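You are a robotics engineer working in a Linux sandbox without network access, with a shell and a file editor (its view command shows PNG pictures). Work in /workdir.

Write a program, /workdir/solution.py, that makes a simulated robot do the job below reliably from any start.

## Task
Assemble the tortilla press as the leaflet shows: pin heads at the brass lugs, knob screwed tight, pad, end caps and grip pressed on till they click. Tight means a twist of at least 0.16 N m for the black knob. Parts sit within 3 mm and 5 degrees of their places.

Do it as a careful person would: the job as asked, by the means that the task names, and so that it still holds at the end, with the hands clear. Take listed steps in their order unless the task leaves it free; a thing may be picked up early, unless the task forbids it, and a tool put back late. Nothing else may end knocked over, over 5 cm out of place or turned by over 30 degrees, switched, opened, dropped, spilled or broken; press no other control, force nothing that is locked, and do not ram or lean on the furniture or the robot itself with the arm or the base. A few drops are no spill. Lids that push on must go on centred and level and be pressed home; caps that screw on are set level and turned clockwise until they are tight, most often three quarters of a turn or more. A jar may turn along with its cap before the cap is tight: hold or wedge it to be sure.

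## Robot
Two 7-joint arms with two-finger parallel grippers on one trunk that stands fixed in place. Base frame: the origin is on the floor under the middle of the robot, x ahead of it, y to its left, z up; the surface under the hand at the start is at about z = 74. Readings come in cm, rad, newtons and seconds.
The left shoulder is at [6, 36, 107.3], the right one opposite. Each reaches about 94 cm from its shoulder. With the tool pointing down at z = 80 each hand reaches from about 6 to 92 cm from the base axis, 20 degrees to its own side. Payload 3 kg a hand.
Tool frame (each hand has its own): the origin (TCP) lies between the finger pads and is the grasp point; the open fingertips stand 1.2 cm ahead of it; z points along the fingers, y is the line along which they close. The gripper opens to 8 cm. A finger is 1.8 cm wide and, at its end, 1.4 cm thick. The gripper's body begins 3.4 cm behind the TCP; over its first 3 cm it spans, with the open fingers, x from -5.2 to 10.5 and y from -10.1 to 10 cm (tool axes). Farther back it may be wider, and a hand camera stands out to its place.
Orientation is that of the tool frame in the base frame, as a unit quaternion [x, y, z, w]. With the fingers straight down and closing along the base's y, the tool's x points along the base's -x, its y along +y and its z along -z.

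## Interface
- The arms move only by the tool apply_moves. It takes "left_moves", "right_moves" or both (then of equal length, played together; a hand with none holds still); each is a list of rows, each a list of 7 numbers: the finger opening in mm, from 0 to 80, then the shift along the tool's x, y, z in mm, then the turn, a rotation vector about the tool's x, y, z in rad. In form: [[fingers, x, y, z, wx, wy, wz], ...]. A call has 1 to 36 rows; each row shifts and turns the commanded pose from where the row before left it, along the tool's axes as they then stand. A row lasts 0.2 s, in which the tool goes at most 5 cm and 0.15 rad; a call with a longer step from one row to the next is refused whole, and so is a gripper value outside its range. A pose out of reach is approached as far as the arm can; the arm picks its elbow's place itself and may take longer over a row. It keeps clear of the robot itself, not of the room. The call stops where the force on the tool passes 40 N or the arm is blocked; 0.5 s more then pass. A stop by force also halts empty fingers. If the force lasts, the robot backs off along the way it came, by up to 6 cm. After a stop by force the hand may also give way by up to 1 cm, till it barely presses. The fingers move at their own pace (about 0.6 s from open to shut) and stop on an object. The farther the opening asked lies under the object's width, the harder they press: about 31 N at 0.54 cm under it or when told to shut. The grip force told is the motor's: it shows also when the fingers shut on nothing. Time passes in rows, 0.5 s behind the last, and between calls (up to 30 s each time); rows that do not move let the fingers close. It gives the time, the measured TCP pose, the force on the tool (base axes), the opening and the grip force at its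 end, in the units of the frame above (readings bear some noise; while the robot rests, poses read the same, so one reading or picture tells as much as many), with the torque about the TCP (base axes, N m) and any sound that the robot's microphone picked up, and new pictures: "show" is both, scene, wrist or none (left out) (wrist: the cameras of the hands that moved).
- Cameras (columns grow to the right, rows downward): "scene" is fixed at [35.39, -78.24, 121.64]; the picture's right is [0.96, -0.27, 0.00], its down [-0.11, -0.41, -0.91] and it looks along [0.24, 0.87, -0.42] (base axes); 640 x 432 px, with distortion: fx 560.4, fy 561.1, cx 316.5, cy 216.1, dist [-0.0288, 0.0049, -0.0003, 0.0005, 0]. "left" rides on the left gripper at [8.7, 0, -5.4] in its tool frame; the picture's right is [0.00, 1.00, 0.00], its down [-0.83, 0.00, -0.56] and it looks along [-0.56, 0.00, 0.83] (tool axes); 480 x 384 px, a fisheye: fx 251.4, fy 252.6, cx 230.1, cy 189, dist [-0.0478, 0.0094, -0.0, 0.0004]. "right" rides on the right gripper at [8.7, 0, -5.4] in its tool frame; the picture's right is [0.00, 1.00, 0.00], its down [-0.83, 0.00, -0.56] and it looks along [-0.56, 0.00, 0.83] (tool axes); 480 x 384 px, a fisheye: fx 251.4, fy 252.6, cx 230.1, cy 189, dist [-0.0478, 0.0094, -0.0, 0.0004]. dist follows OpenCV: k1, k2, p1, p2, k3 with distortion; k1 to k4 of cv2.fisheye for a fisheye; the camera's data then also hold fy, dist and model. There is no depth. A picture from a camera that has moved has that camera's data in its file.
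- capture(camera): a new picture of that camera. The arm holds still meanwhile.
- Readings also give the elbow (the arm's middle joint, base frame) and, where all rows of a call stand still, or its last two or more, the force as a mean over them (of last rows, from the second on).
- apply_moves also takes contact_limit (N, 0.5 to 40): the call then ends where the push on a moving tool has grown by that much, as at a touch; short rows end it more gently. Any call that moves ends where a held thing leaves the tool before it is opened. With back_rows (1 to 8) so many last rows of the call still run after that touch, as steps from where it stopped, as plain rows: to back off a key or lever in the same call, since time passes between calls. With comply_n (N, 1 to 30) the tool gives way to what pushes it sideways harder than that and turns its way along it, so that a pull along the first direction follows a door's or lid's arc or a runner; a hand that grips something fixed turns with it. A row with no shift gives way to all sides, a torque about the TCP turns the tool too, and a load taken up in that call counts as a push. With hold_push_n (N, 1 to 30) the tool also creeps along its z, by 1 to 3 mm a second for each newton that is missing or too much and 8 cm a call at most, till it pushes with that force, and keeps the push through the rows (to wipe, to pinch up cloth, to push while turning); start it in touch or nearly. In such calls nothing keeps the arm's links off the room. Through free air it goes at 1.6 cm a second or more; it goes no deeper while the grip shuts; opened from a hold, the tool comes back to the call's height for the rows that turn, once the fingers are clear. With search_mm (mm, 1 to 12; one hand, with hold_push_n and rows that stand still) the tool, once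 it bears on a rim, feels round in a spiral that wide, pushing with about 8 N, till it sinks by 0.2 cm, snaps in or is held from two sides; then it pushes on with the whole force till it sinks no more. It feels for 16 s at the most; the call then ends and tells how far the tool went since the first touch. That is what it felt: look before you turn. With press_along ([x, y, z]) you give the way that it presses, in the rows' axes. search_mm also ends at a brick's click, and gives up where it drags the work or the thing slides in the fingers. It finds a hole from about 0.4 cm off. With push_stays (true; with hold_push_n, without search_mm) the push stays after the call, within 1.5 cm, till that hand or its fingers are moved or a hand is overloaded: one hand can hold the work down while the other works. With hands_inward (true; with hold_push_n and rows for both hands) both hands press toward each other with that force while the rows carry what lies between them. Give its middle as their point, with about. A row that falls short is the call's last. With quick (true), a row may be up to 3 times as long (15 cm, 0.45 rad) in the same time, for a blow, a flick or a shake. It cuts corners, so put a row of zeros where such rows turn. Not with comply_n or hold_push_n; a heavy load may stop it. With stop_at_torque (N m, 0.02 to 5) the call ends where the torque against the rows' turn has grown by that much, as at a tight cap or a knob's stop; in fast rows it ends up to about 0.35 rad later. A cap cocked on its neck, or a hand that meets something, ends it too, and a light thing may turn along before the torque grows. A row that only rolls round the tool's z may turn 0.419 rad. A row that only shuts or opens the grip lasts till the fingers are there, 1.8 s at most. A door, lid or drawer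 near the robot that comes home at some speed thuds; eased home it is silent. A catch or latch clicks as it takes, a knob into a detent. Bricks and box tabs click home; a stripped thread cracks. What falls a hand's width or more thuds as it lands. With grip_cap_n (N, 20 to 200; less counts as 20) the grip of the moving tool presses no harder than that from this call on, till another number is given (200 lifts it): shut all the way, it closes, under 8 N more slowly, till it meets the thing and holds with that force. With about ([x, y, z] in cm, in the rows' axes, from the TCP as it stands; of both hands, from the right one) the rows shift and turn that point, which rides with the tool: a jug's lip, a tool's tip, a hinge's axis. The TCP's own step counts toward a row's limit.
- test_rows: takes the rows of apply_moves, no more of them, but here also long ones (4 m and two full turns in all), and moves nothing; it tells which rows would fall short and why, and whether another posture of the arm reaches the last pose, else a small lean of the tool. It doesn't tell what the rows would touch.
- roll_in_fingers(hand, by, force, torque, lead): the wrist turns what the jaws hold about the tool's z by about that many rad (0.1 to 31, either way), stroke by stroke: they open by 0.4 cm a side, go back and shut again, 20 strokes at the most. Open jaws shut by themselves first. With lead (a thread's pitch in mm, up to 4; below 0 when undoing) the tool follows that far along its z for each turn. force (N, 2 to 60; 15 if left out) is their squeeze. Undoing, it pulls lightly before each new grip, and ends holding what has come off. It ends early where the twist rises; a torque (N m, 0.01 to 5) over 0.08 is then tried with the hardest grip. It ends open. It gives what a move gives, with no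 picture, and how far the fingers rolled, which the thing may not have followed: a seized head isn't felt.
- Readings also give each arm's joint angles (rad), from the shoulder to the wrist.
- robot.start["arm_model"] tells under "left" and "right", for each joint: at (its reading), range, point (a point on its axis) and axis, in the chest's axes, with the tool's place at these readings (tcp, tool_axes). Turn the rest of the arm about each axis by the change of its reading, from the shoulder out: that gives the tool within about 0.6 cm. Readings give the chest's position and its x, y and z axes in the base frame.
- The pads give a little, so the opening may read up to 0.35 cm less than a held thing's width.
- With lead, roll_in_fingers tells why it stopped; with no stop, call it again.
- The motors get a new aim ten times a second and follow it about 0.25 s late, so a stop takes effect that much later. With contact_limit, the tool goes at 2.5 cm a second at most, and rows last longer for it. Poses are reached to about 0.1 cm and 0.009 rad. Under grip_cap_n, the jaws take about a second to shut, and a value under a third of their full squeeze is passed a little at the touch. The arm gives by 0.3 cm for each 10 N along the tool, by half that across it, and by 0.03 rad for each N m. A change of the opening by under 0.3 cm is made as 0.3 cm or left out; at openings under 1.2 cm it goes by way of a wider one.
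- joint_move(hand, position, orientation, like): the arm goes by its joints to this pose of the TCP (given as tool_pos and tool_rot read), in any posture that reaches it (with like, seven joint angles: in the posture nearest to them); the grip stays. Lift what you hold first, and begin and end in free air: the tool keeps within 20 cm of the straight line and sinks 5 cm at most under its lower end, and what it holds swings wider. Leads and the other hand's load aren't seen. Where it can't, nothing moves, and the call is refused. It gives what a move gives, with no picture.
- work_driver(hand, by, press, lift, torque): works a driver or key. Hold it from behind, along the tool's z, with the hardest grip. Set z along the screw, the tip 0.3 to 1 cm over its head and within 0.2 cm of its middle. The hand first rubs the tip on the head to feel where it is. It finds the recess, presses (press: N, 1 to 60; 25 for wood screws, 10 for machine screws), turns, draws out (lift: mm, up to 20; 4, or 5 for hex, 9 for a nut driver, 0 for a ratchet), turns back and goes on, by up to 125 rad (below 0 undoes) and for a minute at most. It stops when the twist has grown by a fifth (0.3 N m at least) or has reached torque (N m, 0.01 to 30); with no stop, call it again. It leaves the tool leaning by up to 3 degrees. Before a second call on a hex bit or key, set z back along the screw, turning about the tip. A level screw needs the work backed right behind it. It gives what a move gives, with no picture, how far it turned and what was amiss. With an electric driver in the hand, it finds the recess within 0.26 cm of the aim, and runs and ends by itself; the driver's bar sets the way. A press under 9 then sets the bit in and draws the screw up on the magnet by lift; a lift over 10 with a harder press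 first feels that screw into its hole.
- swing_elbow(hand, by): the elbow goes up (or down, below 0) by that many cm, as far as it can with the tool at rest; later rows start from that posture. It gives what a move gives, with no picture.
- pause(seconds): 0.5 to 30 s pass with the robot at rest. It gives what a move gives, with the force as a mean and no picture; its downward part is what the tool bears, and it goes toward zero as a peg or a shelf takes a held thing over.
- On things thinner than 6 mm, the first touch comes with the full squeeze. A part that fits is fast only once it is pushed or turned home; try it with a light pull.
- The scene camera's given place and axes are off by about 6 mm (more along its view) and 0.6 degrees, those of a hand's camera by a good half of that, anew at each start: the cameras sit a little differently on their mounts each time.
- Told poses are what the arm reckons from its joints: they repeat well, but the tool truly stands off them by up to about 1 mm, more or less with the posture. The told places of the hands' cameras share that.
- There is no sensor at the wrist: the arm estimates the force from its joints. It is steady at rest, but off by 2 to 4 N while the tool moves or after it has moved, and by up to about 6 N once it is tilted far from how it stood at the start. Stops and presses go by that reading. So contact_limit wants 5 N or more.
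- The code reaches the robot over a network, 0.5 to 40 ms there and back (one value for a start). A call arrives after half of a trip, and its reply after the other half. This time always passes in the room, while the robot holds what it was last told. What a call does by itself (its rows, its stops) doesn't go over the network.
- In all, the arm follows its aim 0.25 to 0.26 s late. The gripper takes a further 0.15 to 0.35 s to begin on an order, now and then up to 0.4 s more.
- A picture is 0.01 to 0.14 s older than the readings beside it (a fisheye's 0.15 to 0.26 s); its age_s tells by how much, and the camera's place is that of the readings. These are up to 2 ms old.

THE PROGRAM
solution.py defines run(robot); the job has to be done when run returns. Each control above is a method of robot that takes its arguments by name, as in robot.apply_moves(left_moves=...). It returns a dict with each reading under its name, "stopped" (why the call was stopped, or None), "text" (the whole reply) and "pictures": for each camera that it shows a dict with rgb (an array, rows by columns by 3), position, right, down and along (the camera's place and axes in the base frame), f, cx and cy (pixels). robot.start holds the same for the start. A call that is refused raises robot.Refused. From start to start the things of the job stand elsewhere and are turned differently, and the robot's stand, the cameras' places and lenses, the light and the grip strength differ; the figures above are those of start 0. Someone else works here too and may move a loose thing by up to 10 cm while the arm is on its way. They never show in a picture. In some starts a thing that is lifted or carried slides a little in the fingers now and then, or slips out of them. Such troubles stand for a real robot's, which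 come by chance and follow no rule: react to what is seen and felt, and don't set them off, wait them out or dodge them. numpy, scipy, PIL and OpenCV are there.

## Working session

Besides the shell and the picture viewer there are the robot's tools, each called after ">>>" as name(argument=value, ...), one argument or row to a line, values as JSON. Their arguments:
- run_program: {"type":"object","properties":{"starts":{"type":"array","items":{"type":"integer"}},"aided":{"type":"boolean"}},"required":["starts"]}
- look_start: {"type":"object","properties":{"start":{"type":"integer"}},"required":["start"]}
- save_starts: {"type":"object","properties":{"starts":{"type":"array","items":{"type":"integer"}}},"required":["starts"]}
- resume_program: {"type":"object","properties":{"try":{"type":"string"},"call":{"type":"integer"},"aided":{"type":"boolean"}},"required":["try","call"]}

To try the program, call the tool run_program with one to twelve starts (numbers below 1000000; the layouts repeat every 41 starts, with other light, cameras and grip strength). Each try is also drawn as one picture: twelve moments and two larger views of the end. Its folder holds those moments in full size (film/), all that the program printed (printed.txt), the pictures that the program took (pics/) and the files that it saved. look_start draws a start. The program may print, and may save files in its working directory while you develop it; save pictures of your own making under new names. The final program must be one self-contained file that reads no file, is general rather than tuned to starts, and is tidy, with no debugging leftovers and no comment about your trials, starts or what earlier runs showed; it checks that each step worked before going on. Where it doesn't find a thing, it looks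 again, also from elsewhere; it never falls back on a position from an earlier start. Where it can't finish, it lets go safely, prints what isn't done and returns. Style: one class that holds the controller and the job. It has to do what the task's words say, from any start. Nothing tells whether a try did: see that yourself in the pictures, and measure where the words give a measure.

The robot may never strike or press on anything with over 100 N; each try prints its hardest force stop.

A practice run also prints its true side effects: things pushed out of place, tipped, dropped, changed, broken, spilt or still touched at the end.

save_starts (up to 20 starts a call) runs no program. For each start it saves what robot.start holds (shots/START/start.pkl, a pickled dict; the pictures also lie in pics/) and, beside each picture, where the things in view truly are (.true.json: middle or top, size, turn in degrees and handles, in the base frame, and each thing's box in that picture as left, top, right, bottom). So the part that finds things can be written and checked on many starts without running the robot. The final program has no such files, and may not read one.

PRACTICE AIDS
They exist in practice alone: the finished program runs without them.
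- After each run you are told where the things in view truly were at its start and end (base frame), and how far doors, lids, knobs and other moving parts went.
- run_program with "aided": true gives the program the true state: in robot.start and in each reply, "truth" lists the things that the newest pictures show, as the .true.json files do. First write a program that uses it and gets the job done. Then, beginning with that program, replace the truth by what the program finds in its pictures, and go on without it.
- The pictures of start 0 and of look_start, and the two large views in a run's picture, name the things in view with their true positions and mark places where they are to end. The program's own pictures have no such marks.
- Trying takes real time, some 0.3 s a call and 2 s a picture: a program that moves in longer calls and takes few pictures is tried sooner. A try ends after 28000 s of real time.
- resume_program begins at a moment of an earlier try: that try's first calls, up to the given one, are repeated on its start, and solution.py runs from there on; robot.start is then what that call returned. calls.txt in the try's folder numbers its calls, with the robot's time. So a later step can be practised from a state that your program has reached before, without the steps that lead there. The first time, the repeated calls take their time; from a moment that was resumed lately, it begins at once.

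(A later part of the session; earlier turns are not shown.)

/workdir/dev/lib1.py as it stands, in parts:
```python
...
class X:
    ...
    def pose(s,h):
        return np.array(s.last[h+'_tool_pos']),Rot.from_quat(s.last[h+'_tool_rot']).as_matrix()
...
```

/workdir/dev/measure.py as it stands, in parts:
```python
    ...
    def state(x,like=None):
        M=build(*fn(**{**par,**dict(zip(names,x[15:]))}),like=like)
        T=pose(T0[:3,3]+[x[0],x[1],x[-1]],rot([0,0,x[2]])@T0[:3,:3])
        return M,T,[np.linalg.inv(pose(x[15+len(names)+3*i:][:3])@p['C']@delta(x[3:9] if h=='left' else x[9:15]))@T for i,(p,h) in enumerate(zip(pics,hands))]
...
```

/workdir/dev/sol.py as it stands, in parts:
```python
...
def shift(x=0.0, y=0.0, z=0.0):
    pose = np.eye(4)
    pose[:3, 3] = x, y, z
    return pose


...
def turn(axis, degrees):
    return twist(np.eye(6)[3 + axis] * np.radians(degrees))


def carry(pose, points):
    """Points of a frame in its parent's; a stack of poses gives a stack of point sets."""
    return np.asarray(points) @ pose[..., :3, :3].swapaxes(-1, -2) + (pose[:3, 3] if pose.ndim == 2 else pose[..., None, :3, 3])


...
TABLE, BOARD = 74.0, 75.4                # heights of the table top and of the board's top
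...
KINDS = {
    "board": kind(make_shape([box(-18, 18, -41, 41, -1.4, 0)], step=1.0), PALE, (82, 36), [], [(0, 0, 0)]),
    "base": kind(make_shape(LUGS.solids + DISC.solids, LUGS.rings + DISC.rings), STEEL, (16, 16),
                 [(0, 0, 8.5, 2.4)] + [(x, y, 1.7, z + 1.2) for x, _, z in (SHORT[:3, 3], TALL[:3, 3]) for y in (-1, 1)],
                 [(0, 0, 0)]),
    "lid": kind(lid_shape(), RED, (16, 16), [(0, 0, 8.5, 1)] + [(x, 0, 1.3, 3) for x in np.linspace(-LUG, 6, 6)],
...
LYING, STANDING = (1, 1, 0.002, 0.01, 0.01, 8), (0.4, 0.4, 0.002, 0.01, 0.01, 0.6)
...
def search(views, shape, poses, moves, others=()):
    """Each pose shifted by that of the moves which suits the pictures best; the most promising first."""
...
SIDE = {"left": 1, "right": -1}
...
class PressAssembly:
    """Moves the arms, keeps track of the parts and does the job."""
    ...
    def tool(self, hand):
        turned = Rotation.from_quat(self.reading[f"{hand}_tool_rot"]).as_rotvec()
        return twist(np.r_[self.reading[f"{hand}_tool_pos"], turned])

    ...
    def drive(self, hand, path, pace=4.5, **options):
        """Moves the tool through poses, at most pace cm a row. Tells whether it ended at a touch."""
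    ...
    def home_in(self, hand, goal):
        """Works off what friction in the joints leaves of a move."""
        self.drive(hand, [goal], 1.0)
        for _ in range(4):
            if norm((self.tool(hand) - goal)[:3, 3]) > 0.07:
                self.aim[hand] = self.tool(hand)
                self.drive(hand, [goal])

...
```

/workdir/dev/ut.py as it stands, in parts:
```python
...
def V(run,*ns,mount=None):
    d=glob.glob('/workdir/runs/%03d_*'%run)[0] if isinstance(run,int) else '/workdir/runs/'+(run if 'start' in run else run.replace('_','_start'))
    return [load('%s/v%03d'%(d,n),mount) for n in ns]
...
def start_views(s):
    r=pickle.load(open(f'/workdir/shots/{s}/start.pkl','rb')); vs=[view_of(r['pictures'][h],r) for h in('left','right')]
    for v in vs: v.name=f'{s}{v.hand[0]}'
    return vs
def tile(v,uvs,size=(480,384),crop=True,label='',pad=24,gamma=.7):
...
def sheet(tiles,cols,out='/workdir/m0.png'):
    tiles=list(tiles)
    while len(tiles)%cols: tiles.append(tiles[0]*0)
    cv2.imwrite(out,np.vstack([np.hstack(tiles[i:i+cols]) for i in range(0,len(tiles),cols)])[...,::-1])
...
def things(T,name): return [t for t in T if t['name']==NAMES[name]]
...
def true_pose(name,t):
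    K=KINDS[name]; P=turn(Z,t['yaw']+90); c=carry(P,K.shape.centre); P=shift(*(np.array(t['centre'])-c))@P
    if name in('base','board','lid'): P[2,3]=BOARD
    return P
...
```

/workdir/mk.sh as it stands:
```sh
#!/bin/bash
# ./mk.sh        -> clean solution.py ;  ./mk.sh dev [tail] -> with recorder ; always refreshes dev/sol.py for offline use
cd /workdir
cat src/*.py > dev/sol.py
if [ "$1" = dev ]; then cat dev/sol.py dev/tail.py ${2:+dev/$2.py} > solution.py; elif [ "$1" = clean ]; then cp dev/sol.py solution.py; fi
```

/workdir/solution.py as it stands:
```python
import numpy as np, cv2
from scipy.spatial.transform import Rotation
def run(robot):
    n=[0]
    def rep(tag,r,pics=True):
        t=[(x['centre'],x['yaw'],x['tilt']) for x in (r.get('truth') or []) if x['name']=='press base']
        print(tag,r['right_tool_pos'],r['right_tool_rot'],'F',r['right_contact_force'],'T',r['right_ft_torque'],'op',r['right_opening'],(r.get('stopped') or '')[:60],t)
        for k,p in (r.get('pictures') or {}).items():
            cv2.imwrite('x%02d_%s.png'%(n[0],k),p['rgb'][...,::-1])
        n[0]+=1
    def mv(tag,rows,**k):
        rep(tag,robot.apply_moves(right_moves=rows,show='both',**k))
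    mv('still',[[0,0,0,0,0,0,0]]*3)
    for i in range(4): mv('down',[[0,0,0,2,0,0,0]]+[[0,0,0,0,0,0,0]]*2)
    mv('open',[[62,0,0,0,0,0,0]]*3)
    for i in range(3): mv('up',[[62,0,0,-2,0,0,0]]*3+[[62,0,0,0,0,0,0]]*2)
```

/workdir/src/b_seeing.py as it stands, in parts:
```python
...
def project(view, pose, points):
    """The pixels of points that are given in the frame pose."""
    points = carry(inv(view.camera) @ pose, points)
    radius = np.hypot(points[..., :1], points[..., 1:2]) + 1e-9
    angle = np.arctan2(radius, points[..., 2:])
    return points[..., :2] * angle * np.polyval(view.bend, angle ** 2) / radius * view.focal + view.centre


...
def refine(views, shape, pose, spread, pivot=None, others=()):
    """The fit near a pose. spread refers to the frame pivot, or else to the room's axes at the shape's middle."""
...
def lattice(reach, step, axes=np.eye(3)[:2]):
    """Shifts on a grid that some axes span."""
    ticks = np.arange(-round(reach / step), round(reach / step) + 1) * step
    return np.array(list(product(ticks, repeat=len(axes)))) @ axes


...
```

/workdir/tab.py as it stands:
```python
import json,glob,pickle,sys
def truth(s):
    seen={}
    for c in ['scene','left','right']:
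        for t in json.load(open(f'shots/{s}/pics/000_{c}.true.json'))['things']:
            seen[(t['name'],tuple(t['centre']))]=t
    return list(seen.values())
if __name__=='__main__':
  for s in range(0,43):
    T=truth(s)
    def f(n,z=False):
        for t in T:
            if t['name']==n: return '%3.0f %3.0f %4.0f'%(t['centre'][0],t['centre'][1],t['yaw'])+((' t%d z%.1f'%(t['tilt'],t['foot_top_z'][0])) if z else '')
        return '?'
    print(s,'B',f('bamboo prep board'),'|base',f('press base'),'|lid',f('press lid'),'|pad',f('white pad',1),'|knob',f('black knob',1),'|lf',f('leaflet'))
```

```bash
cd /workdir; cat > dev/q3.py <<'E'
from ut import *
tiles=[]
for run,ns in (('026_3',(27,32,33,34,35)),('026_38',(24,29,30,31,32)),('026_1',(27,32,33,34,35))):
    for v in V(run,*ns):
        b=true_pose('base',things(v.truth,'base')[0]) if things(v.truth,'base') else None
        P=v.state['press']
        out=[]
        for n in('pin','cap'):
            for t in things(v.truth,n):
                c=carry(inv(b if b is not None else P),t['centre'])
                if abs(c[0]+10.4)<4 and abs(c[1])<9: out.append((n,c.round(2),t['yaw'],t['tilt']))
        print(run,v.name,out)
        if v.name in ['v%03d'%n for n in ns[2:4]]:
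            pts=project(v,P,np.array([(x,y,z) for x in(-12,-8.5) for y in(-4,6) for z in (2,5)]))
            tiles.append(tile(v,[pts],size=(600,420),label=run))
sheet(tiles,2)
E
./py dev/q3.py
```

```text
026_3 v027 [('pin', array([-10.33,   0.08,   3.7 ]), -165.0, 90)]
026_3 v032 [('pin', array([-10.33,   0.08,   3.7 ]), -165.0, 90)]
026_3 v033 [('pin', array([-10.33,   0.08,   3.7 ]), -165.0, 90), ('cap', array([-10.36,   5.78,   3.7 ]), -71.0, 89)]
026_3 v034 [('pin', array([-10.34,  -0.34,   3.7 ]), -165.0, 90), ('cap', array([-10.23,   7.81,   0.8 ]), -9.0, 90)]
026_3 v035 [('pin', array([-10.34,  -0.34,   3.7 ]), -165.0, 90), ('cap', array([-10.23,   7.81,   0.8 ]), -9.0, 90)]
026_38 v024 [('pin', array([-10.39,   0.07,   3.7 ]), -134.0, 90)]
026_38 v029 [('pin', array([-10.39,   0.07,   3.7 ]), -134.0, 90)]
026_38 v030 [('pin', array([-10.39,   0.07,   3.7 ]), -134.0, 90), ('cap', array([-10.32,   5.8 ,   3.7 ]), -18.0, 89)]
026_38 v031 [('pin', array([-10.32,  -0.28,   3.7 ]), -135.0, 90), ('cap', array([-10.04,   6.08,   0.8 ]), 130.0, 90)]
026_38 v032 [('pin', array([-10.32,  -0.28,   3.7 ]), -135.0, 90), ('cap', array([-10.04,   6.08,   0.8 ]), 130.0, 90)]
026_1 v027 [('pin', array([-10.41,   0.14,   3.7 ]), -87.0, 90)]
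026_1 v032 [('pin', array([-10.41,   0.14,   3.7 ]), -87.0, 90)]
026_1 v033 [('pin', array([-10.41,   0.14,   3.7 ]), -87.0, 90), ('cap', array([-10.31,   5.85,   3.7 ]), 53.0, 90)]
026_1 v034 [('pin', array([-10.3 ,   0.06,   3.7 ]), -88.0, 90), ('cap', array([-10.39,   3.36,   3.7 ]), -79.0, 90)]
026_1 v035 [('pin', array([-10.3 ,   0.06,   3.7 ]), -88.0, 90), ('cap', array([-10.39,   3.36,   3.7 ]), -79.0, 90)]
```

View /workdir/m0.png

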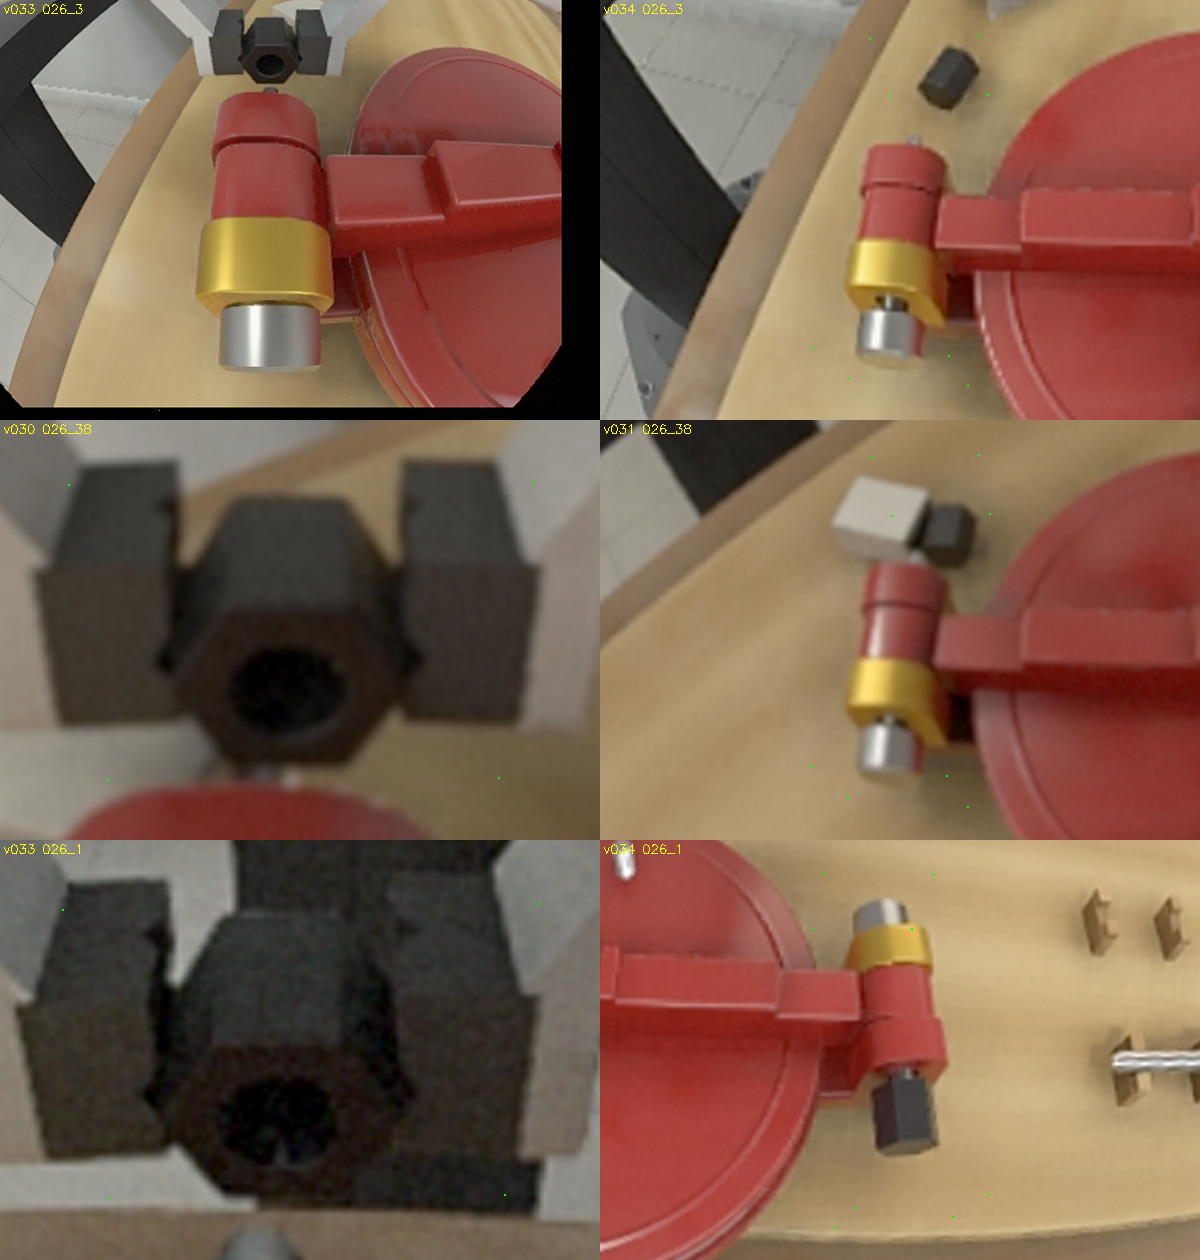

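```bash
cd /workdir
cat > dev/x_cap.py <<'E'

def run(robot):
    np.set_printoptions(precision=2, suppress=True, linewidth=200)
    j=PressAssembly.__new__(PressAssembly); j.robot=robot; j.reading=robot.start; j.clicks=0; j.held=None
    j.aim={h:j.tool(h) for h in SIDE}; j.fingers=dict(left=8.0,right=0.0); H='right'
    C=j.tool(H)@shift(z=0.5)   # cap axis, x toward the pin
    back=shift(z=-0.5)
    def at(x,y=0,z=0,roll=0,pitch=0,yaw=0): return C@shift(x,y,-z)@turn(X,roll)@turn(Y,pitch)@turn(Z,yaw)@back
    def pin():
        j.drive(H,[j.aim[H]]*2,show='wrist'); T=j.reading['truth']
        p=min((carry(inv(C),t['centre']) for t in T if t['name']=='steel pin'),key=norm)
        b=[t for t in T if t['name']=='press base'][0]
        return p[0]-carry(inv(C),b['centre'])[0], carry(inv(C),b['centre'])
    def reset():
        j.drive(H,[at(-0.6)],0.5); j.drive(H,[at(-0.6,0,3.5),at(10.3,0,3.5),at(10.3)],2.0)
        j.drive(H,[at(8.85)],0.15,contact_limit=6)
        j.drive(H,[at(10.3),at(10.3,0,3.5),at(-0.8,0,3.5),at(-0.8)],2.0)
    def plain(y,z): j.drive(H,[at(1.55,y,z)],0.12,contact_limit=6)
    def roll(y,z,amp=7): j.drive(H,[at(x,y,z,roll=amp*[0,1,0,-1][k%4]) for k,x in enumerate(np.linspace(0.4,1.55,33))])
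    def circ(y,z,r=0.15): j.drive(H,[at(x,y+r*np.sin(k*np.pi/4),z+r*np.cos(k*np.pi/4)) for k,x in enumerate(np.linspace(0.4,1.55,33))]+[at(1.55,y,z)])
    print('start',pin())
    for f,offs in PLAN(plain,roll,circ):
        for y,z in offs:
            reset(); j.home_in(H,at(0,y,z)); a,_=pin(); f(y,z); b,c=pin()
            print(f.__name__,y,z,'pin %.2f -> %.2f  back %.2f'%(a,b,b-a),'tool',carry(inv(C),carry(j.tool(H),(0,0,.5))),'base',c,'snap' if j.clicks else '')
            if j.clicks: return
OFFS=[(0,0),(0,.1),(0,-.1),(.1,0),(-.1,0),(0,.2),(0,-.2)]
PLAN=lambda p,r,c:[(p,OFFS),(r,OFFS),(c,OFFS)]
E
./mk.sh lib; cat dev/sol.py dev/x_cap.py > solution.py
```

```text
(no output)
```

>>> resume_program(
  try="026_start3",
  call=176,
  aided=true,
)

```text
start 3: the program ran to its end; ended at 777 s after 217 calls; force stops 0; side effects: tp cap0 is still touched; picture: runs/028_start3/film.png
truly, at the start (base frame, cm): press base middle [63.3, -6.3, 79.3], turned -89.0 degrees; press lid middle [64.2, 13.8, 76.9], turned -93.0 degrees; press lever middle [62.4, -41.8, 76.2], turned -89.0 degrees; steel pin middle [49.1, -27.8, 77.0], turned -179.0 degrees; steel pin middle [55.6, -27.7, 77.0], turned -179.0 degrees; white pad middle [47.2, 1.6, 76.3], turned -39.0 degrees; black knob middle [46.9, 21.2, 76.8], turned 94.0 degrees; wooden grip middle [69.1, -34.7, 76.7], turned -89.0 degrees; black end cap middle [64.6, -21.4, 76.2], turned 90.0 degrees; black end cap middle [70.7, -26.8, 76.2], turned 90.0 degrees; bamboo prep board middle [61.3, -6.3, 75.5], turned -89.0 degrees
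truly, at the end (base frame, cm): press base middle [58.8, -8.9, 79.3], turned -75.0 degrees; press lid middle [57.4, -9.4, 79.3], turned -75.0 degrees; press lever middle [62.4, -41.8, 76.2], turned -89.0 degrees; steel pin middle [49.1, -12.6, 79.1], turned -166.0 degrees; steel pin middle [55.6, -27.7, 77.0], turned -179.0 degrees; white pad middle [47.2, 1.6, 76.3], turned -39.0 degrees; black knob middle [46.9, 21.2, 76.8], turned 94.0 degrees; wooden grip middle [69.1, -34.7, 76.7], turned -89.0 degrees; black end cap middle [48.0, -8.6, 79.0], turned -67.0 degrees; black end cap middle [70.7, -26.8, 76.2], turned 91.0 degrees; bamboo prep board middle [61.3, -6.3, 75.5], turned -89.0 degrees; leaflet middle [93.2, -7.6, 87.3], turned -91.0 degrees
start (np.float64(-0.1645947694704759), array([  5.02, -10.32,  -0.35]))
plain 0 0 pin -0.16 -> 0.44  back 0.60 tool [ 1.52 -0.03 -0.06] base [  5.02 -10.32  -0.35] 
plain 0 0.1 pin -0.16 -> -0.16  back 0.00 tool [ 1.62 -0.02 -0.11] base [  5.02 -10.32  -0.35] 
plain 0 -0.1 pin -0.19 -> 0.85  back 1.04 tool [ 1.59 -0.02  0.04] base [  4.93 -10.35  -0.35] 
plain 0.1 0 pin -0.19 -> 0.66  back 0.85 tool [ 1.53  0.04 -0.04] base [  4.93 -10.35  -0.35] 
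plain -0.1 0 pin -0.16 -> 0.22  back 0.39 tool [ 1.53 -0.02 -0.05] base [  4.93 -10.35  -0.35] 
plain 0 0.2 pin -0.16 -> -0.07  back 0.09 tool [ 1.55  0.01 -0.21] base [  4.93 -10.35  -0.35] 
plain 0 -0.2 pin -0.16 -> 1.07  back 1.23 tool [1.56 0.06 0.22] base [  4.93 -10.35  -0.35] 
roll 0 0 pin -0.16 -> 0.85  back 1.02 tool [ 1.65 -0.01 -0.03] base [  4.93 -10.35  -0.35] 
roll 0 0.1 pin -0.16 -> 0.03  back 0.19 tool [ 1.67  0.03 -0.12] base [  4.93 -10.35  -0.35] 
roll 0 -0.1 pin -0.16 -> 1.16  back 1.33 tool [ 1.68 -0.01  0.04] base [  4.93 -10.35  -0.35] 
roll 0.1 0 pin -0.16 -> 0.25  back 0.41 tool [ 1.65  0.04 -0.08] base [  4.93 -10.35  -0.35] 
roll -0.1 0 pin -0.16 -> 0.85  back 1.02 tool [ 1.68 -0.09 -0.13] base [  4.93 -10.35  -0.35] 
roll 0 0.2 pin -0.16 -> 0.34  back 0.50 tool [ 1.66 -0.02 -0.27] base [  4.93 -10.35  -0.35] 
roll 0 -0.2 pin -0.16 -> 1.16  back 1.33 tool [1.65 0.   0.11] base [  4.93 -10.35  -0.35] 
circ 0 0 pin -0.16 -> 0.34  back 0.51 tool [ 1.64 -0.08 -0.08] base [  4.93 -10.35  -0.35] 
circ 0 0.1 pin -0.16 -> 0.12  back 0.29 tool [ 1.64 -0.03 -0.13] base [  4.93 -10.35  -0.35] 
circ 0 -0.1 pin -0.19 -> 0.85  back 1.04 tool [ 1.6  -0.03 -0.05] base [  4.93 -10.35  -0.35] 
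circ 0.1 0 pin -0.16 -> 0.85  back 1.02 tool [ 1.66  0.06 -0.08] base [  4.93 -10.35  -0.35] 
circ -0.1 0 pin -0.16 -> 0.34  back 0.51 tool [ 1.61 -0.07 -0.08] base [  4.93 -10.35  -0.35] 
circ 0 0.2 pin -0.16 -> 0.34  back 0.51 tool [ 1.66  0.03 -0.19] base [  4.93 -10.35  -0.35] 
circ 0 -0.2 pin -0.16 -> 0.97  back 1.14 tool [ 1.66 -0.02  0.01] base [  4.93 -10.35  -0.35]
```

```bash
cd /workdir; python3 - <<'E'
s=open('dev/x_cap.py').read()
s=s[:s.index('OFFS=')]+'''OFFS=[(y,z) for z in (.1,.18,.26,.34) for y in (-.2,-.1,0,.1,.2)]
PLAN=lambda p,r,c:[(p,OFFS)]
'''
s=s.replace("""'pin %.2f -> %.2f  back %.2f'%(a,b,b-a),'tool',carry(inv(C),carry(j.tool(H),(0,0,.5))),'base',c,""","""'back %.2f'%(b-a),'tool',carry(inv(C),carry(j.tool(H),(0,0,.5))),""")
open('dev/x_cap.py','w').write(s)
E
cat dev/sol.py dev/x_cap.py > solution.py
```

```text
(no output)
```

>>> resume_program(
  try="026_start3",
  call=176,
  aided=true,
)

```text
start 3: the program ran to its end; ended at 641 s after 181 calls; force stops 0; side effects: tp cap0 is still touched; picture: runs/029_start3/film.png
truly, at the start (base frame, cm): press base middle [63.3, -6.3, 79.3], turned -89.0 degrees; press lid middle [64.2, 13.8, 76.9], turned -93.0 degrees; press lever middle [62.4, -41.8, 76.2], turned -89.0 degrees; steel pin middle [49.1, -27.8, 77.0], turned -179.0 degrees; steel pin middle [55.6, -27.7, 77.0], turned -179.0 degrees; white pad middle [47.2, 1.6, 76.3], turned -39.0 degrees; black knob middle [46.9, 21.2, 76.8], turned 94.0 degrees; wooden grip middle [69.1, -34.7, 76.7], turned -89.0 degrees; black end cap middle [64.6, -21.4, 76.2], turned 90.0 degrees; black end cap middle [70.7, -26.8, 76.2], turned 90.0 degrees; bamboo prep board middle [61.3, -6.3, 75.5], turned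 -89.0 degrees
truly, at the end (base frame, cm): press base middle [58.8, -8.9, 79.3], turned -75.0 degrees; press lid middle [57.4, -9.3, 79.3], turned -76.0 degrees; press lever middle [62.4, -41.8, 76.2], turned -89.0 degrees; steel pin middle [49.0, -12.5, 79.2], turned -157.0 degrees; steel pin middle [55.6, -27.7, 77.0], turned -179.0 degrees; white pad middle [47.2, 1.6, 76.3], turned -39.0 degrees; black knob middle [46.9, 21.2, 76.8], turned 94.0 degrees; wooden grip middle [69.1, -34.7, 76.7], turned -89.0 degrees; black end cap middle [47.8, -8.6, 79.4], turned -69.0 degrees; black end cap middle [70.7, -26.8, 76.2], turned 91.0 degrees; bamboo prep board middle [61.3, -6.3, 75.5], turned -89.0 degrees; leaflet middle [93.2, -7.6, 87.3], turned -91.0 degrees
start (np.float64(-0.1645947694704759), array([  5.02, -10.32,  -0.35]))
plain -0.2 0.1 back 0.70 tool [ 1.26 -0.18 -0.11] 
plain -0.1 0.1 back 0.00 tool [ 1.55 -0.04 -0.11] 
plain 0 0.1 back 0.00 tool [ 1.54  0.03 -0.12] 
plain 0.1 0.1 back 0.10 tool [ 1.56  0.11 -0.11] 
plain 0.2 0.1 back 0.29 tool [ 1.53  0.17 -0.12] 
plain -0.2 0.18 back 1.01 tool [ 1.53 -0.15 -0.24] 
plain -0.1 0.18 back 0.31 tool [ 1.54 -0.09 -0.23] 
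plain 0 0.18 back 0.02 tool [ 1.54 -0.03 -0.19] 
plain 0.1 0.18 back 0.16 tool [ 1.55  0.08 -0.15] 
plain 0.2 0.18 back 0.19 tool [ 1.55  0.16 -0.2 ] 
plain -0.2 0.26 back 1.36 tool [ 1.47 -0.27 -0.28] 
plain -0.1 0.26 back 0.22 tool [ 1.49 -0.11 -0.21] 
plain 0 0.26 back 0.09 tool [ 1.59 -0.07 -0.25] 
plain 0.1 0.26 back 0.22 tool [ 1.52  0.14 -0.25] 
plain 0.2 0.26 back 1.14 tool [ 1.59  0.22 -0.3 ] 
plain -0.2 0.34 back 1.36 tool [ 1.56 -0.22 -0.32] 
plain -0.1 0.34 back 1.36 tool [ 1.5  -0.14 -0.35] 
plain 0 0.34 back 0.94 tool [ 1.56 -0.02 -0.32] 
plain 0.1 0.34 back 1.14 tool [ 1.54  0.1  -0.38] 
plain 0.2 0.34 back 1.14 tool [ 1.61  0.15 -0.34]
```

>>> resume_program(
  try="026_start38",
  call=162,
  aided=true,
)

```text
start 38: the program ran to its end; ended at 622 s after 178 calls; force stops 0; side effects: tp cap0 is still touched; picture: runs/030_start38/film.png
truly, at the start (base frame, cm): press base middle [58.7, -6.3, 79.3], turned -89.0 degrees; press lid middle [63.6, 22.1, 76.9], turned 60.0 degrees; press lever middle [57.7, -41.8, 76.2], turned -89.0 degrees; steel pin middle [44.5, -27.8, 77.0], turned -179.0 degrees; steel pin middle [51.0, -27.7, 77.0], turned -179.0 degrees; white pad middle [43.8, -2.9, 76.3], turned 119.0 degrees; black knob middle [42.4, 27.3, 76.8], turned 28.0 degrees; wooden grip middle [64.4, -34.8, 76.7], turned -89.0 degrees; black end cap middle [59.9, -21.4, 76.2], turned 90.0 degrees; black end cap middle [66.0, -26.8, 76.2], turned 90.0 degrees; bamboo prep board middle [56.7, -6.4, 75.5], turned -89.0 degrees
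truly, at the end (base frame, cm): press base middle [57.3, 1.3, 79.3], turned -46.0 degrees; press lid middle [56.3, 0.2, 79.3], turned -46.0 degrees; press lever middle [57.7, -41.8, 76.2], turned -89.0 degrees; steel pin middle [44.5, -27.8, 77.0], turned -179.0 degrees; steel pin middle [50.7, -6.8, 79.2], turned -130.0 degrees; white pad middle [43.8, -2.9, 76.3], turned 119.0 degrees; black knob middle [42.4, 27.3, 76.8], turned 28.0 degrees; wooden grip middle [64.4, -34.8, 76.7], turned -89.0 degrees; black end cap middle [47.5, -3.9, 79.7], turned 41.0 degrees; black end cap middle [66.0, -26.8, 76.2], turned 90.0 degrees; bamboo prep board middle [56.7, -6.4, 75.5], turned -89.0 degrees; leaflet middle [89.9, -12.5, 87.3], turned -88.0 degrees
start (np.float64(-0.07828770335497381), array([  5.06, -10.34,  -0.33]))
plain -0.2 0.1 back 0.85 tool [ 1.25 -0.17 -0.18] 
plain -0.1 0.1 back 0.14 tool [ 1.43 -0.05 -0.08] 
plain 0 0.1 back 0.07 tool [ 1.58  0.   -0.17] 
plain 0.1 0.1 back 0.07 tool [ 1.5   0.09 -0.12] 
plain 0.2 0.1 back 0.99 tool [ 1.49  0.21 -0.16] 
plain -0.2 0.18 back 0.71 tool [ 1.24 -0.15 -0.15] 
plain -0.1 0.18 back 0.42 tool [ 1.57 -0.07 -0.17] 
plain 0 0.18 back 0.14 tool [ 1.6   0.06 -0.17] 
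plain 0.1 0.18 back 0.42 tool [ 1.56  0.11 -0.18] 
plain 0.2 0.18 back 0.99 tool [ 1.54  0.19 -0.18] 
plain -0.2 0.26 back 1.20 tool [ 1.39 -0.17 -0.21] 
plain -0.1 0.26 back 0.28 tool [ 1.56 -0.06 -0.25] 
plain 0 0.26 back 0.42 tool [ 1.46 -0.04 -0.24] 
plain 0.1 0.26 back 0.99 tool [ 1.57  0.16 -0.25] 
plain 0.2 0.26 back 1.13 tool [ 1.52  0.2  -0.29] 
plain -0.2 0.34 back 1.27 tool [ 1.59 -0.14 -0.38] 
plain -0.1 0.34 back 1.27 tool [ 1.58 -0.12 -0.41] 
plain 0 0.34 back 1.34 tool [ 1.55 -0.06 -0.39] 
plain 0.1 0.34 back 1.27 tool [ 1.55  0.04 -0.4 ] 
plain 0.2 0.34 back 1.27 tool [ 1.49  0.24 -0.34]
```

```bash
cd /workdir
grep -l "press_grip" runs/*/log.txt; for r in $(grep -l "press_grip" runs/*/log.txt); do echo $r; grep -A6 "> press_grip" $r | cut -c1-200; done; cat > dev/q4.py <<'E'
from ut import *
for v in V('026_1',115,116,117,120,121,132,133):
    T=v.truth; g=things(T,'grip'); l=things(T,'lever'); b=things(T,'base')
    if g and l and b: print(v.name,g[0]['centre'],l[0]['centre'],b[0]['centre'],'grip-lever %.2f grip-base %.2f'%(norm(np.subtract(g[0]['centre'],l[0]['centre'])[:2]),norm(np.subtract(g[0]['centre'],b[0]['centre'])[:2])))
print(g[0]); print(l[0])
E
./py dev/q4.py; sed -n 686,697p runs/026_start1/calls.txt
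```

```text
runs/026_start1/log.txt
runs/026_start1/log.txt
 > press_grip grip @689
  .691 l joint t 1428 elbow [ 18.  31. 137.] q3 0.01 at [51.16 17.56 88.43] F [1.8, 0.8, 2.8] op 1.51
  .693 l apply {'contact_limit': 7} at [51.24 16.93 81.4 ] F [2.1, 0.9, 1.7] op 1.51
  .694 r apply {'contact_limit': 30} at [55.71 -6.21 82.05] F [3.0, -22.3, 3.3] op 2.58
 short_by -1.04
 fingers r 3.5 3.48
 .697 r apply {'contact_limit': 7} at [55.52 -5.71 85.6 ] F [-2.4, -3.0, -0.1] op 3.48
v115 [56.8, -12.3, 81.9] [53.7, 4.4, 82.0] [53.7, 4.5, 79.3] grip-lever 16.99 grip-base 17.08
v116 [55.7, -6.2, 81.9] [53.5, 5.4, 82.0] [53.5, 5.3, 79.3] grip-lever 11.81 grip-base 11.71
v117 [55.7, -6.2, 81.9] [53.5, 5.4, 82.0] [53.5, 5.3, 79.3] grip-lever 11.81 grip-base 11.71
v120 [55.7, -6.2, 81.9] [53.5, 5.4, 82.0] [53.5, 5.3, 79.3] grip-lever 11.81 grip-base 11.71
v121 [55.7, -6.2, 81.9] [53.5, 5.4, 82.0] [53.5, 5.3, 79.3] grip-lever 11.81 grip-base 11.71
v132 [55.7, -6.2, 81.9] [53.5, 5.4, 82.0] [53.5, 5.3, 79.3] grip-lever 11.81 grip-base 11.71
v133 [55.7, -6.2, 81.9] [53.5, 5.4, 82.0] [53.5, 5.3, 79.3] grip-lever 11.81 grip-base 11.71
{'name': 'wooden grip', 'centre': [55.7, -6.2, 81.9], 'size': [2.6, 2.6, 8.5], 'yaw': 11.0, 'tilt': 91, 'foot_top_z': [80.5, 83.3]}
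{'name': 'press lever', 'centre': [53.5, 5.4, 82.0], 'size': [1.6, 1.6, 22.8], 'yaw': 11.0, 'tilt': 90, 'foot_top_z': [81.1, 82.8]}
686 1415.2 s apply_moves
687 1417.9 s apply_moves
688 1421.1 s apply_moves
689 1424.4 s apply_moves
690 1425.9 s apply_moves
691 1428.2 s joint_move
692 1429.1 s apply_moves
693 1433.0 s apply_moves
694 1438.3 s apply_moves
695 1440.2 s apply_moves
696 1442.0 s apply_moves
697 1444.3 s apply_moves
```

View /workdir/runs/026_start1/film.png

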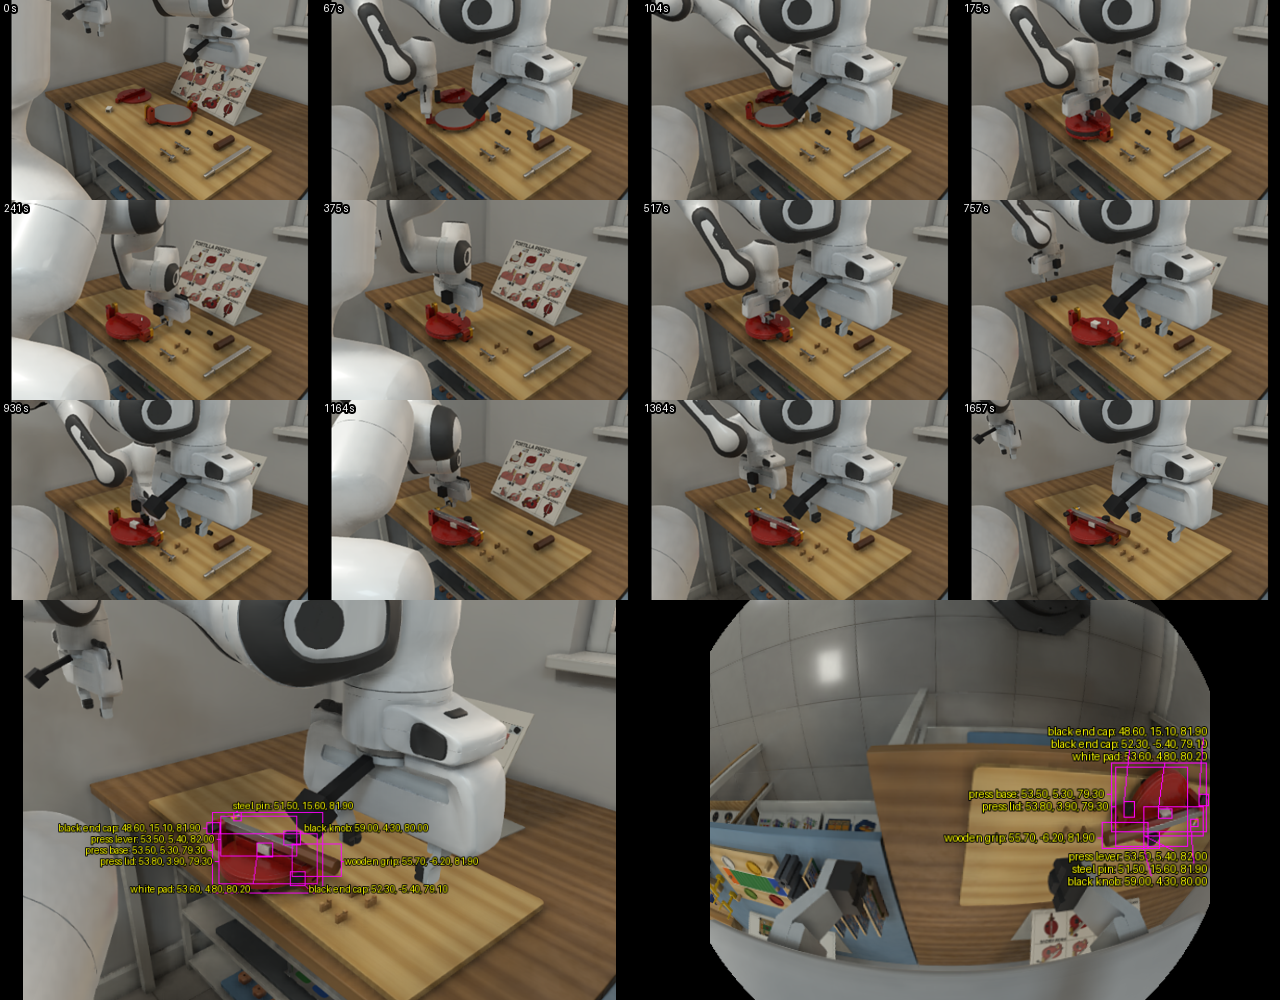

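```bash
cd /workdir; cat > solution.py <<'E'
import numpy as np
def run(robot):
    def mv(tag,rows,**k):
        r=robot.apply_moves(right_moves=rows,**k); T=r.get('truth') or []
        c={x['name']:np.array(x['centre']) for x in T}
        d=np.linalg.norm((c['wooden grip']-c['press lever'])[:2]) if 'wooden grip' in c and 'press lever' in c else -1
        print(tag,r['right_tool_pos'],'F',r['right_contact_force'],'L',r['left_tool_pos'],r['left_contact_force'],'op',r['right_opening'],'d %.2f'%d,c.get('press base'),(r.get('stopped') or '')[:60],'SNAP' if 'snap' in r['text'] else '')
        return r
    Z=[0,0,0,0,0,0,0]
    r=mv('still',[Z]*3,show='wrist')
    from scipy.spatial.transform import Rotation
    x=Rotation.from_quat(r['right_tool_rot']).as_matrix()[:,0]; s=1 if x[1]>0 else -1
    for i in range(16):
        r=mv('push',[[0,s*1.0,0,0,0,0,0]]*2+[Z]*3,show='wrist')
        if r['stopped'] or 'snap' in r['text']: break
    mv('still',[Z]*3,show='wrist')
E
```

```text
(no output)
```

>>> resume_program(
  try="026_start1",
  call=693,
  aided=true,
)

```text
start 1: the program ran to its end; ended at 1449 s after 11 calls; force stops 1, the hardest at 40 N; side effects: tp grip is still touched; tp base is still touched; picture: runs/031_start1/film.png
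truly, at the start (base frame, cm): press base middle [73.7, 5.5, 79.3], turned 78.0 degrees; press lid middle [73.9, 33.4, 76.9], turned -83.0 degrees; press lever middle [65.8, -28.1, 76.2], turned -92.0 degrees; steel pin middle [53.3, -13.3, 77.0], turned 178.0 degrees; steel pin middle [59.8, -13.6, 77.0], turned 178.0 degrees; white pad middle [57.3, 28.0, 76.3], turned 129.0 degrees; black knob middle [45.6, 44.7, 75.6], turned 77.0 degrees; wooden grip middle [72.8, -21.4, 76.7], turned -92.0 degrees; black end cap middle [69.1, -7.9, 76.2], turned 86.0 degrees; black end cap middle [74.9, -13.6, 76.2], turned 86.0 degrees; bamboo prep board middle [66.7, 7.4, 75.5], turned -92.0 degrees
truly, at the end (base frame, cm): press base middle [53.6, 4.9, 79.3], turned 10.0 degrees; press lid middle [53.9, 3.4, 79.3], turned 10.0 degrees; press lever middle [53.6, 4.9, 82.0], turned 11.0 degrees; steel pin middle [51.6, 15.2, 82.0], turned -79.0 degrees; steel pin middle [55.4, -5.3, 79.1], turned -80.0 degrees; white pad middle [53.7, 4.4, 80.2], turned -169.0 degrees; black knob middle [59.1, 3.8, 80.0], turned 146.0 degrees; wooden grip middle [55.8, -6.5, 81.9], turned 11.0 degrees; black end cap middle [52.4, -5.9, 79.1], turned -96.0 degrees; black end cap middle [48.7, 14.6, 82.0], turned 98.0 degrees; bamboo prep board middle [66.7, 7.3, 75.5], turned -92.0 degrees
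still [55.74, -6.69, 82.11] F [1.4, -2.2, -0.2] L [51.23, 16.95, 81.39] [1.9, 0.9, 1.8] op 2.58 d 11.91 [53.7  4.5 79.3]  
push [55.7, -6.58, 82.12] F [0.9, -5.1, 1.8] L [51.23, 16.94, 81.39] [1.8, 0.8, 1.6] op 2.58 d 11.79 [53.7  4.5 79.3]  
push [55.74, -6.55, 82.1] F [1.0, -8.7, 2.2] L [51.23, 16.94, 81.39] [1.9, 0.7, 1.6] op 2.58 d 11.71 [53.7  4.5 79.3]  
push [55.73, -6.54, 82.09] F [1.5, -12.9, 2.5] L [51.22, 16.93, 81.39] [2.0, 0.8, 1.7] op 2.58 d 11.71 [53.7  4.5 79.3]  
push [55.72, -6.41, 82.07] F [2.3, -15.6, 2.6] L [51.23, 16.93, 81.39] [2.0, 0.9, 1.8] op 2.58 d 11.79 [53.6  4.6 79.3]  
push [55.72, -6.39, 82.06] F [2.7, -18.2, 2.8] L [51.23, 16.93, 81.39] [1.9, 1.3, 1.7] op 2.58 d 11.79 [53.6  4.6 79.3]  
push [55.72, -6.31, 82.08] F [3.2, -19.6, 3.0] L [51.24, 17.0, 81.42] [1.3, 3.5, 2.2] op 2.58 d 11.79 [53.6  4.7 79.3]  
push [55.69, -6.21, 82.05] F [2.0, -23.2, 2.3] L [51.22, 17.09, 81.42] [0.7, 5.6, 2.4] op 2.58 d 11.71 [53.6  4.8 79.3]  
push [55.68, -6.09, 82.05] F [2.5, -25.5, 2.1] L [51.21, 17.15, 81.4] [0.4, 7.2, 2.7] op 2.58 d 11.71 [53.6  4.8 79.3]  
push [55.62, -5.84, 82.06] F [2.1, -23.0, 0.9] L [51.21, 17.16, 81.4] [0.3, 7.5, 2.9] op 2.58 d 11.61 [53.6  4.9 79.3]  SNAP
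still [55.61, -5.83, 82.05] F [2.1, -23.1, 0.9] L [51.21, 17.17, 81.4] [0.4, 7.6, 2.7] op 2.58 d 11.61 [53.6  4.9 79.3]
```

```bash
cd /workdir; cat > dev/q2.py <<'E'
from ut import *
shape=KINDS['board'].shape
starts = [shift(60, 0, BOARD) @ shift(*move) @ turn(Z, yaw) for move in lattice(24, 8) for yaw in np.arange(-6, 7, 2)]
for s in sorted(int(x) for x in os.listdir('shots'))[int(sys.argv[1])::2]:
    views=start_views(s); T=truth(s); t=things(T,'board')[0]; t0=time.time()
    likely=search(views, shape, starts, lattice(4, 0.5))[:30]
    fits=[refine(views, shape, pose, LYING) for pose in likely]
    k=int(np.argmax([f.evidence for f in fits])); f=fits[k]
    first=next(i for i,g in enumerate(fits) if norm(g.pose[:2,3]-t['centre'][:2])<1) if norm(f.pose[:2,3]-t['centre'][:2])<1 else -1
    print(s,(f.pose[:2,3]-t['centre'][:2]).round(1),'%.2f'%f.share,'first',first,'%.0fs'%(time.time()-t0),end=' | ')
E
(./py dev/q2.py 0 > /tmp/a.txt &  ./py dev/q2.py 1 > /tmp/b.txt; wait); cat /tmp/a.txt; echo; cat /tmp/b.txt; grep -n "joint" runs/026_start1/log.txt | sed -n '/\.3[2-9][0-9] l/p' | cut -c1-140; grep "passed its limit\|\.273 \|\.345 " runs/026_start1/log.txt | cut -c1-420
```

```text
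0 [-0.  -0.1] 0.77 first 0 2s | 2 [ 0.2 -0. ] 0.62 first 0 2s | 4 [-0.2 -0.1] 0.71 first 0 2s | 6 [ 0.3 -0.2] 0.68 first 0 3s | 8 [-0.   0.1] 0.65 first 0 2s | 10 [-0.1  0.1] 0.74 first 0 2s | 12 [-0.2 -0.2] 0.64 first 0 2s | 14 [0.1 0. ] 0.60 first 0 3s | 16 [-0.1 -0.1] 0.77 first 0 3s | 18 [-0.1  0. ] 0.80 first 0 2s | 20 [-0.1  0.1] 0.68 first 0 2s | 22 [-0.   0.2] 0.59 first 0 3s | 24 [0.1 0. ] 0.69 first 0 2s | 26 [-0.1 -0.4] 0.82 first 0 2s | 28 [-0. -0.] 0.76 first 0 2s | 30 [-0.2  0.1] 0.74 first 0 2s | 32 [-0.2 -0.2] 0.75 first 0 2s | 34 [-0.2  0.1] 0.80 first 0 2s | 36 [ 0.1 -0.1] 0.68 first 0 2s | 38 [ 0.  -0.1] 0.81 first 0 2s | 40 [ 0.1 -0.2] 0.72 first 0 2s | 42 [ 0. -0.] 0.65 first 0 2s | 
1 [ 0.1 -0.1] 0.76 first 0 2s | 3 [0.1 0. ] 0.78 first 0 3s | 5 [-0.1 -0.1] 0.71 first 0 3s | 7 [-0.1  0. ] 0.78 first 0 2s | 9 [ 0.  -0.3] 0.63 first 0 2s | 11 [-0.   0.3] 0.76 first 0 2s | 13 [-0.4  0.1] 0.67 first 0 2s | 15 [-0.1 -0. ] 0.71 first 2 2s | 17 [ 0.1 -0.1] 0.62 first 0 3s | 19 [ 0.2 -0. ] 0.65 first 0 2s | 21 [-0.2  0.1] 0.72 first 0 2s | 23 [-0.2  0. ] 0.83 first 0 2s | 25 [-0.  -0.1] 0.72 first 0 2s | 27 [ 0.  -0.1] 0.70 first 0 2s | 29 [-0.  -0.3] 0.70 first 0 2s | 31 [-0.3 -0.1] 0.74 first 0 2s | 33 [-0. -0.] 0.69 first 0 2s | 35 [0.4 0.1] 0.75 first 0 2s | 37 [-0.1 -0. ] 0.69 first 0 2s | 39 [-0. -0.] 0.85 first 0 2s | 41 [ 0.  -0.1] 0.70 first 0 2s | 246:    .321 l joint t 598 elbow [ 12.  37. 139.] q3 0.06 at [45.4  44.71 88.5 ] F [-0.4, -1.2, 2.6] op 4.61
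251:    .329 l joint t 609 elbow [ 20.  37. 137.] q3 -0.12 at [56.74 40.94 88.67] F [-0.6, 0.4, 1.1] op 3.04
257:  .336 l joint t 622 elbow [ 20.  36. 137.] q3 -0.21 at [56.99 41.08 88.5 ] F [1.2, -0.2, 1.3] op 7.95
258:  .340 l joint t 629 elbow [ 20.  39. 137.] q3 0.23 at [56.99 41.09 88.51] F [1.3, -0.7, 1.4] op 7.95
262:   .344 l joint t 636 elbow [ 19.  20. 132.] q3 -1.06 at [51.97 38.56 88.48] F [0.6, -0.6, 2.0] op 4.55
263:   .345 l apply {} at [51.87 38.46 88.09] F [1.3, -0.1, 1.9] op 4.55 left hand out of reach, approached as far as the arm can: row 1 (ro
267:  .347 l joint t 641 elbow [ 19.  28. 136.] q3 0.00 at [53.88  8.91 91.5 ] F [0.8, 0.8, 2.4] op 7.95
268:  .351 l joint t 648 elbow [ 18.  27. 136.] q3 -0.22 at [53.83  8.93 91.52] F [0.7, 0.1, 2.4] op 7.95
270:  .357 l joint t 662 elbow [ 20.  28. 136.] q3 0.05 at [54.09  6.24 91.52] F [-1.2, 1.1, 2.5] op 7.95
274:  .361 l joint t 672 elbow [ 20.  38. 137.] q3 0.07 at [56.96 41.01 88.49] F [-0.5, -0.2, 1.9] op 7.95
275:  .365 l joint t 679 elbow [ 21.  35. 137.] q3 -0.41 at [57.01 41.01 88.47] F [-1.0, 1.4, 0.1] op 7.95
279:   .369 l joint t 689 elbow [ 19.  20. 132.] q3 -1.10 at [51.98 38.52 88.51] F [1.7, 0.1, 1.1] op 4.55
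280:   .370 l apply {} at [51.98 38.51 88.23] F [2.1, -0.4, 0.9] op 4.55 left hand out of reach, approached as far as the arm can: row 1 (ro
284:  .372 l joint t 694 elbow [ 20.  27. 136.] q3 0.00 at [54.05  6.27 91.51] F [0.8, -1.4, 0.5] op 7.95
285:  .376 l joint t 701 elbow [ 18.  25. 136.] q3 -0.30 at [54.03  6.31 91.51] F [0.3, 0.2, 2.2] op 7.95
289:  .380 l joint t 710 elbow [ 20.  34. 136.] q3 -0.43 at [56.93 41.13 88.51] F [1.7, -0.2, 0.6] op 7.95
290:  .384 l joint t 717 elbow [ 20.  38. 137.] q3 0.08 at [56.98 40.97 88.46] F [1.3, 1.3, 2.1] op 7.95
294:   .388 l joint t 725 elbow [ 15.  45. 137.] q3 1.38 at [51.88 38.67 88.5 ] F [1.7, 0.6, 2.5] op 4.55
 .31 l apply {'contact_limit': 20} at [52.62 20.55 81.02] F [-7.2, 3.3, 3.2] op 4.29 stopped in row 4 (left hand): the force on the tool passed its limit at 40 N (the readings are from after the stop); the commanded pose is now the mea
  .273 l apply {'hold_push_n': 28, 'search_mm': 3} at [53.98  8.61 81.07] F [-0.5, -1.2, 0.1] op 2.23 the left tool went since the first touch: [0.0, 0.16, -0.12] heard: snap stopped in row 3 (left hand): it sank and bears again, or is held from two sides; the commanded pose is now the measured one
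   .345 l apply {} at [51.87 38.46 88.09] F [1.3, -0.1, 1.9] op 4.55 left hand out of reach, approached as far as the arm can: row 1 (row 1: joint 6 at its end (1 is at the shoulder); short by 1.6 cm and 0.0 rad)
```

```bash
cd /workdir; ls runs/029_start3/pics | head -8; ls runs/029_start3/pics | wc -l; ls runs/029_start3/pics | tail -4; cat runs/029_start3/pics/$(ls runs/029_start3/pics | grep json | tail -1)
```

```text
212_right.json
212_right.png
219_right.json
219_right.png
222_right.json
222_right.png
228_right.json
228_right.png
82
403_right.json
403_right.png
405_right.json
405_right.png
{"position": [50.35, -17.01, 84.95], "right": [-0.9635, -0.2674, -0.0006], "down": [-0.2163, 0.778, 0.5899], "along": [-0.1573, 0.5686, -0.8075], "f": 251.4, "cx": 230.1, "cy": 189.0, "fy": 252.6, "dist": [-0.0478, 0.0094, -0.0, 0.0004], "model": "fisheye", "age_s": 0.173}
```

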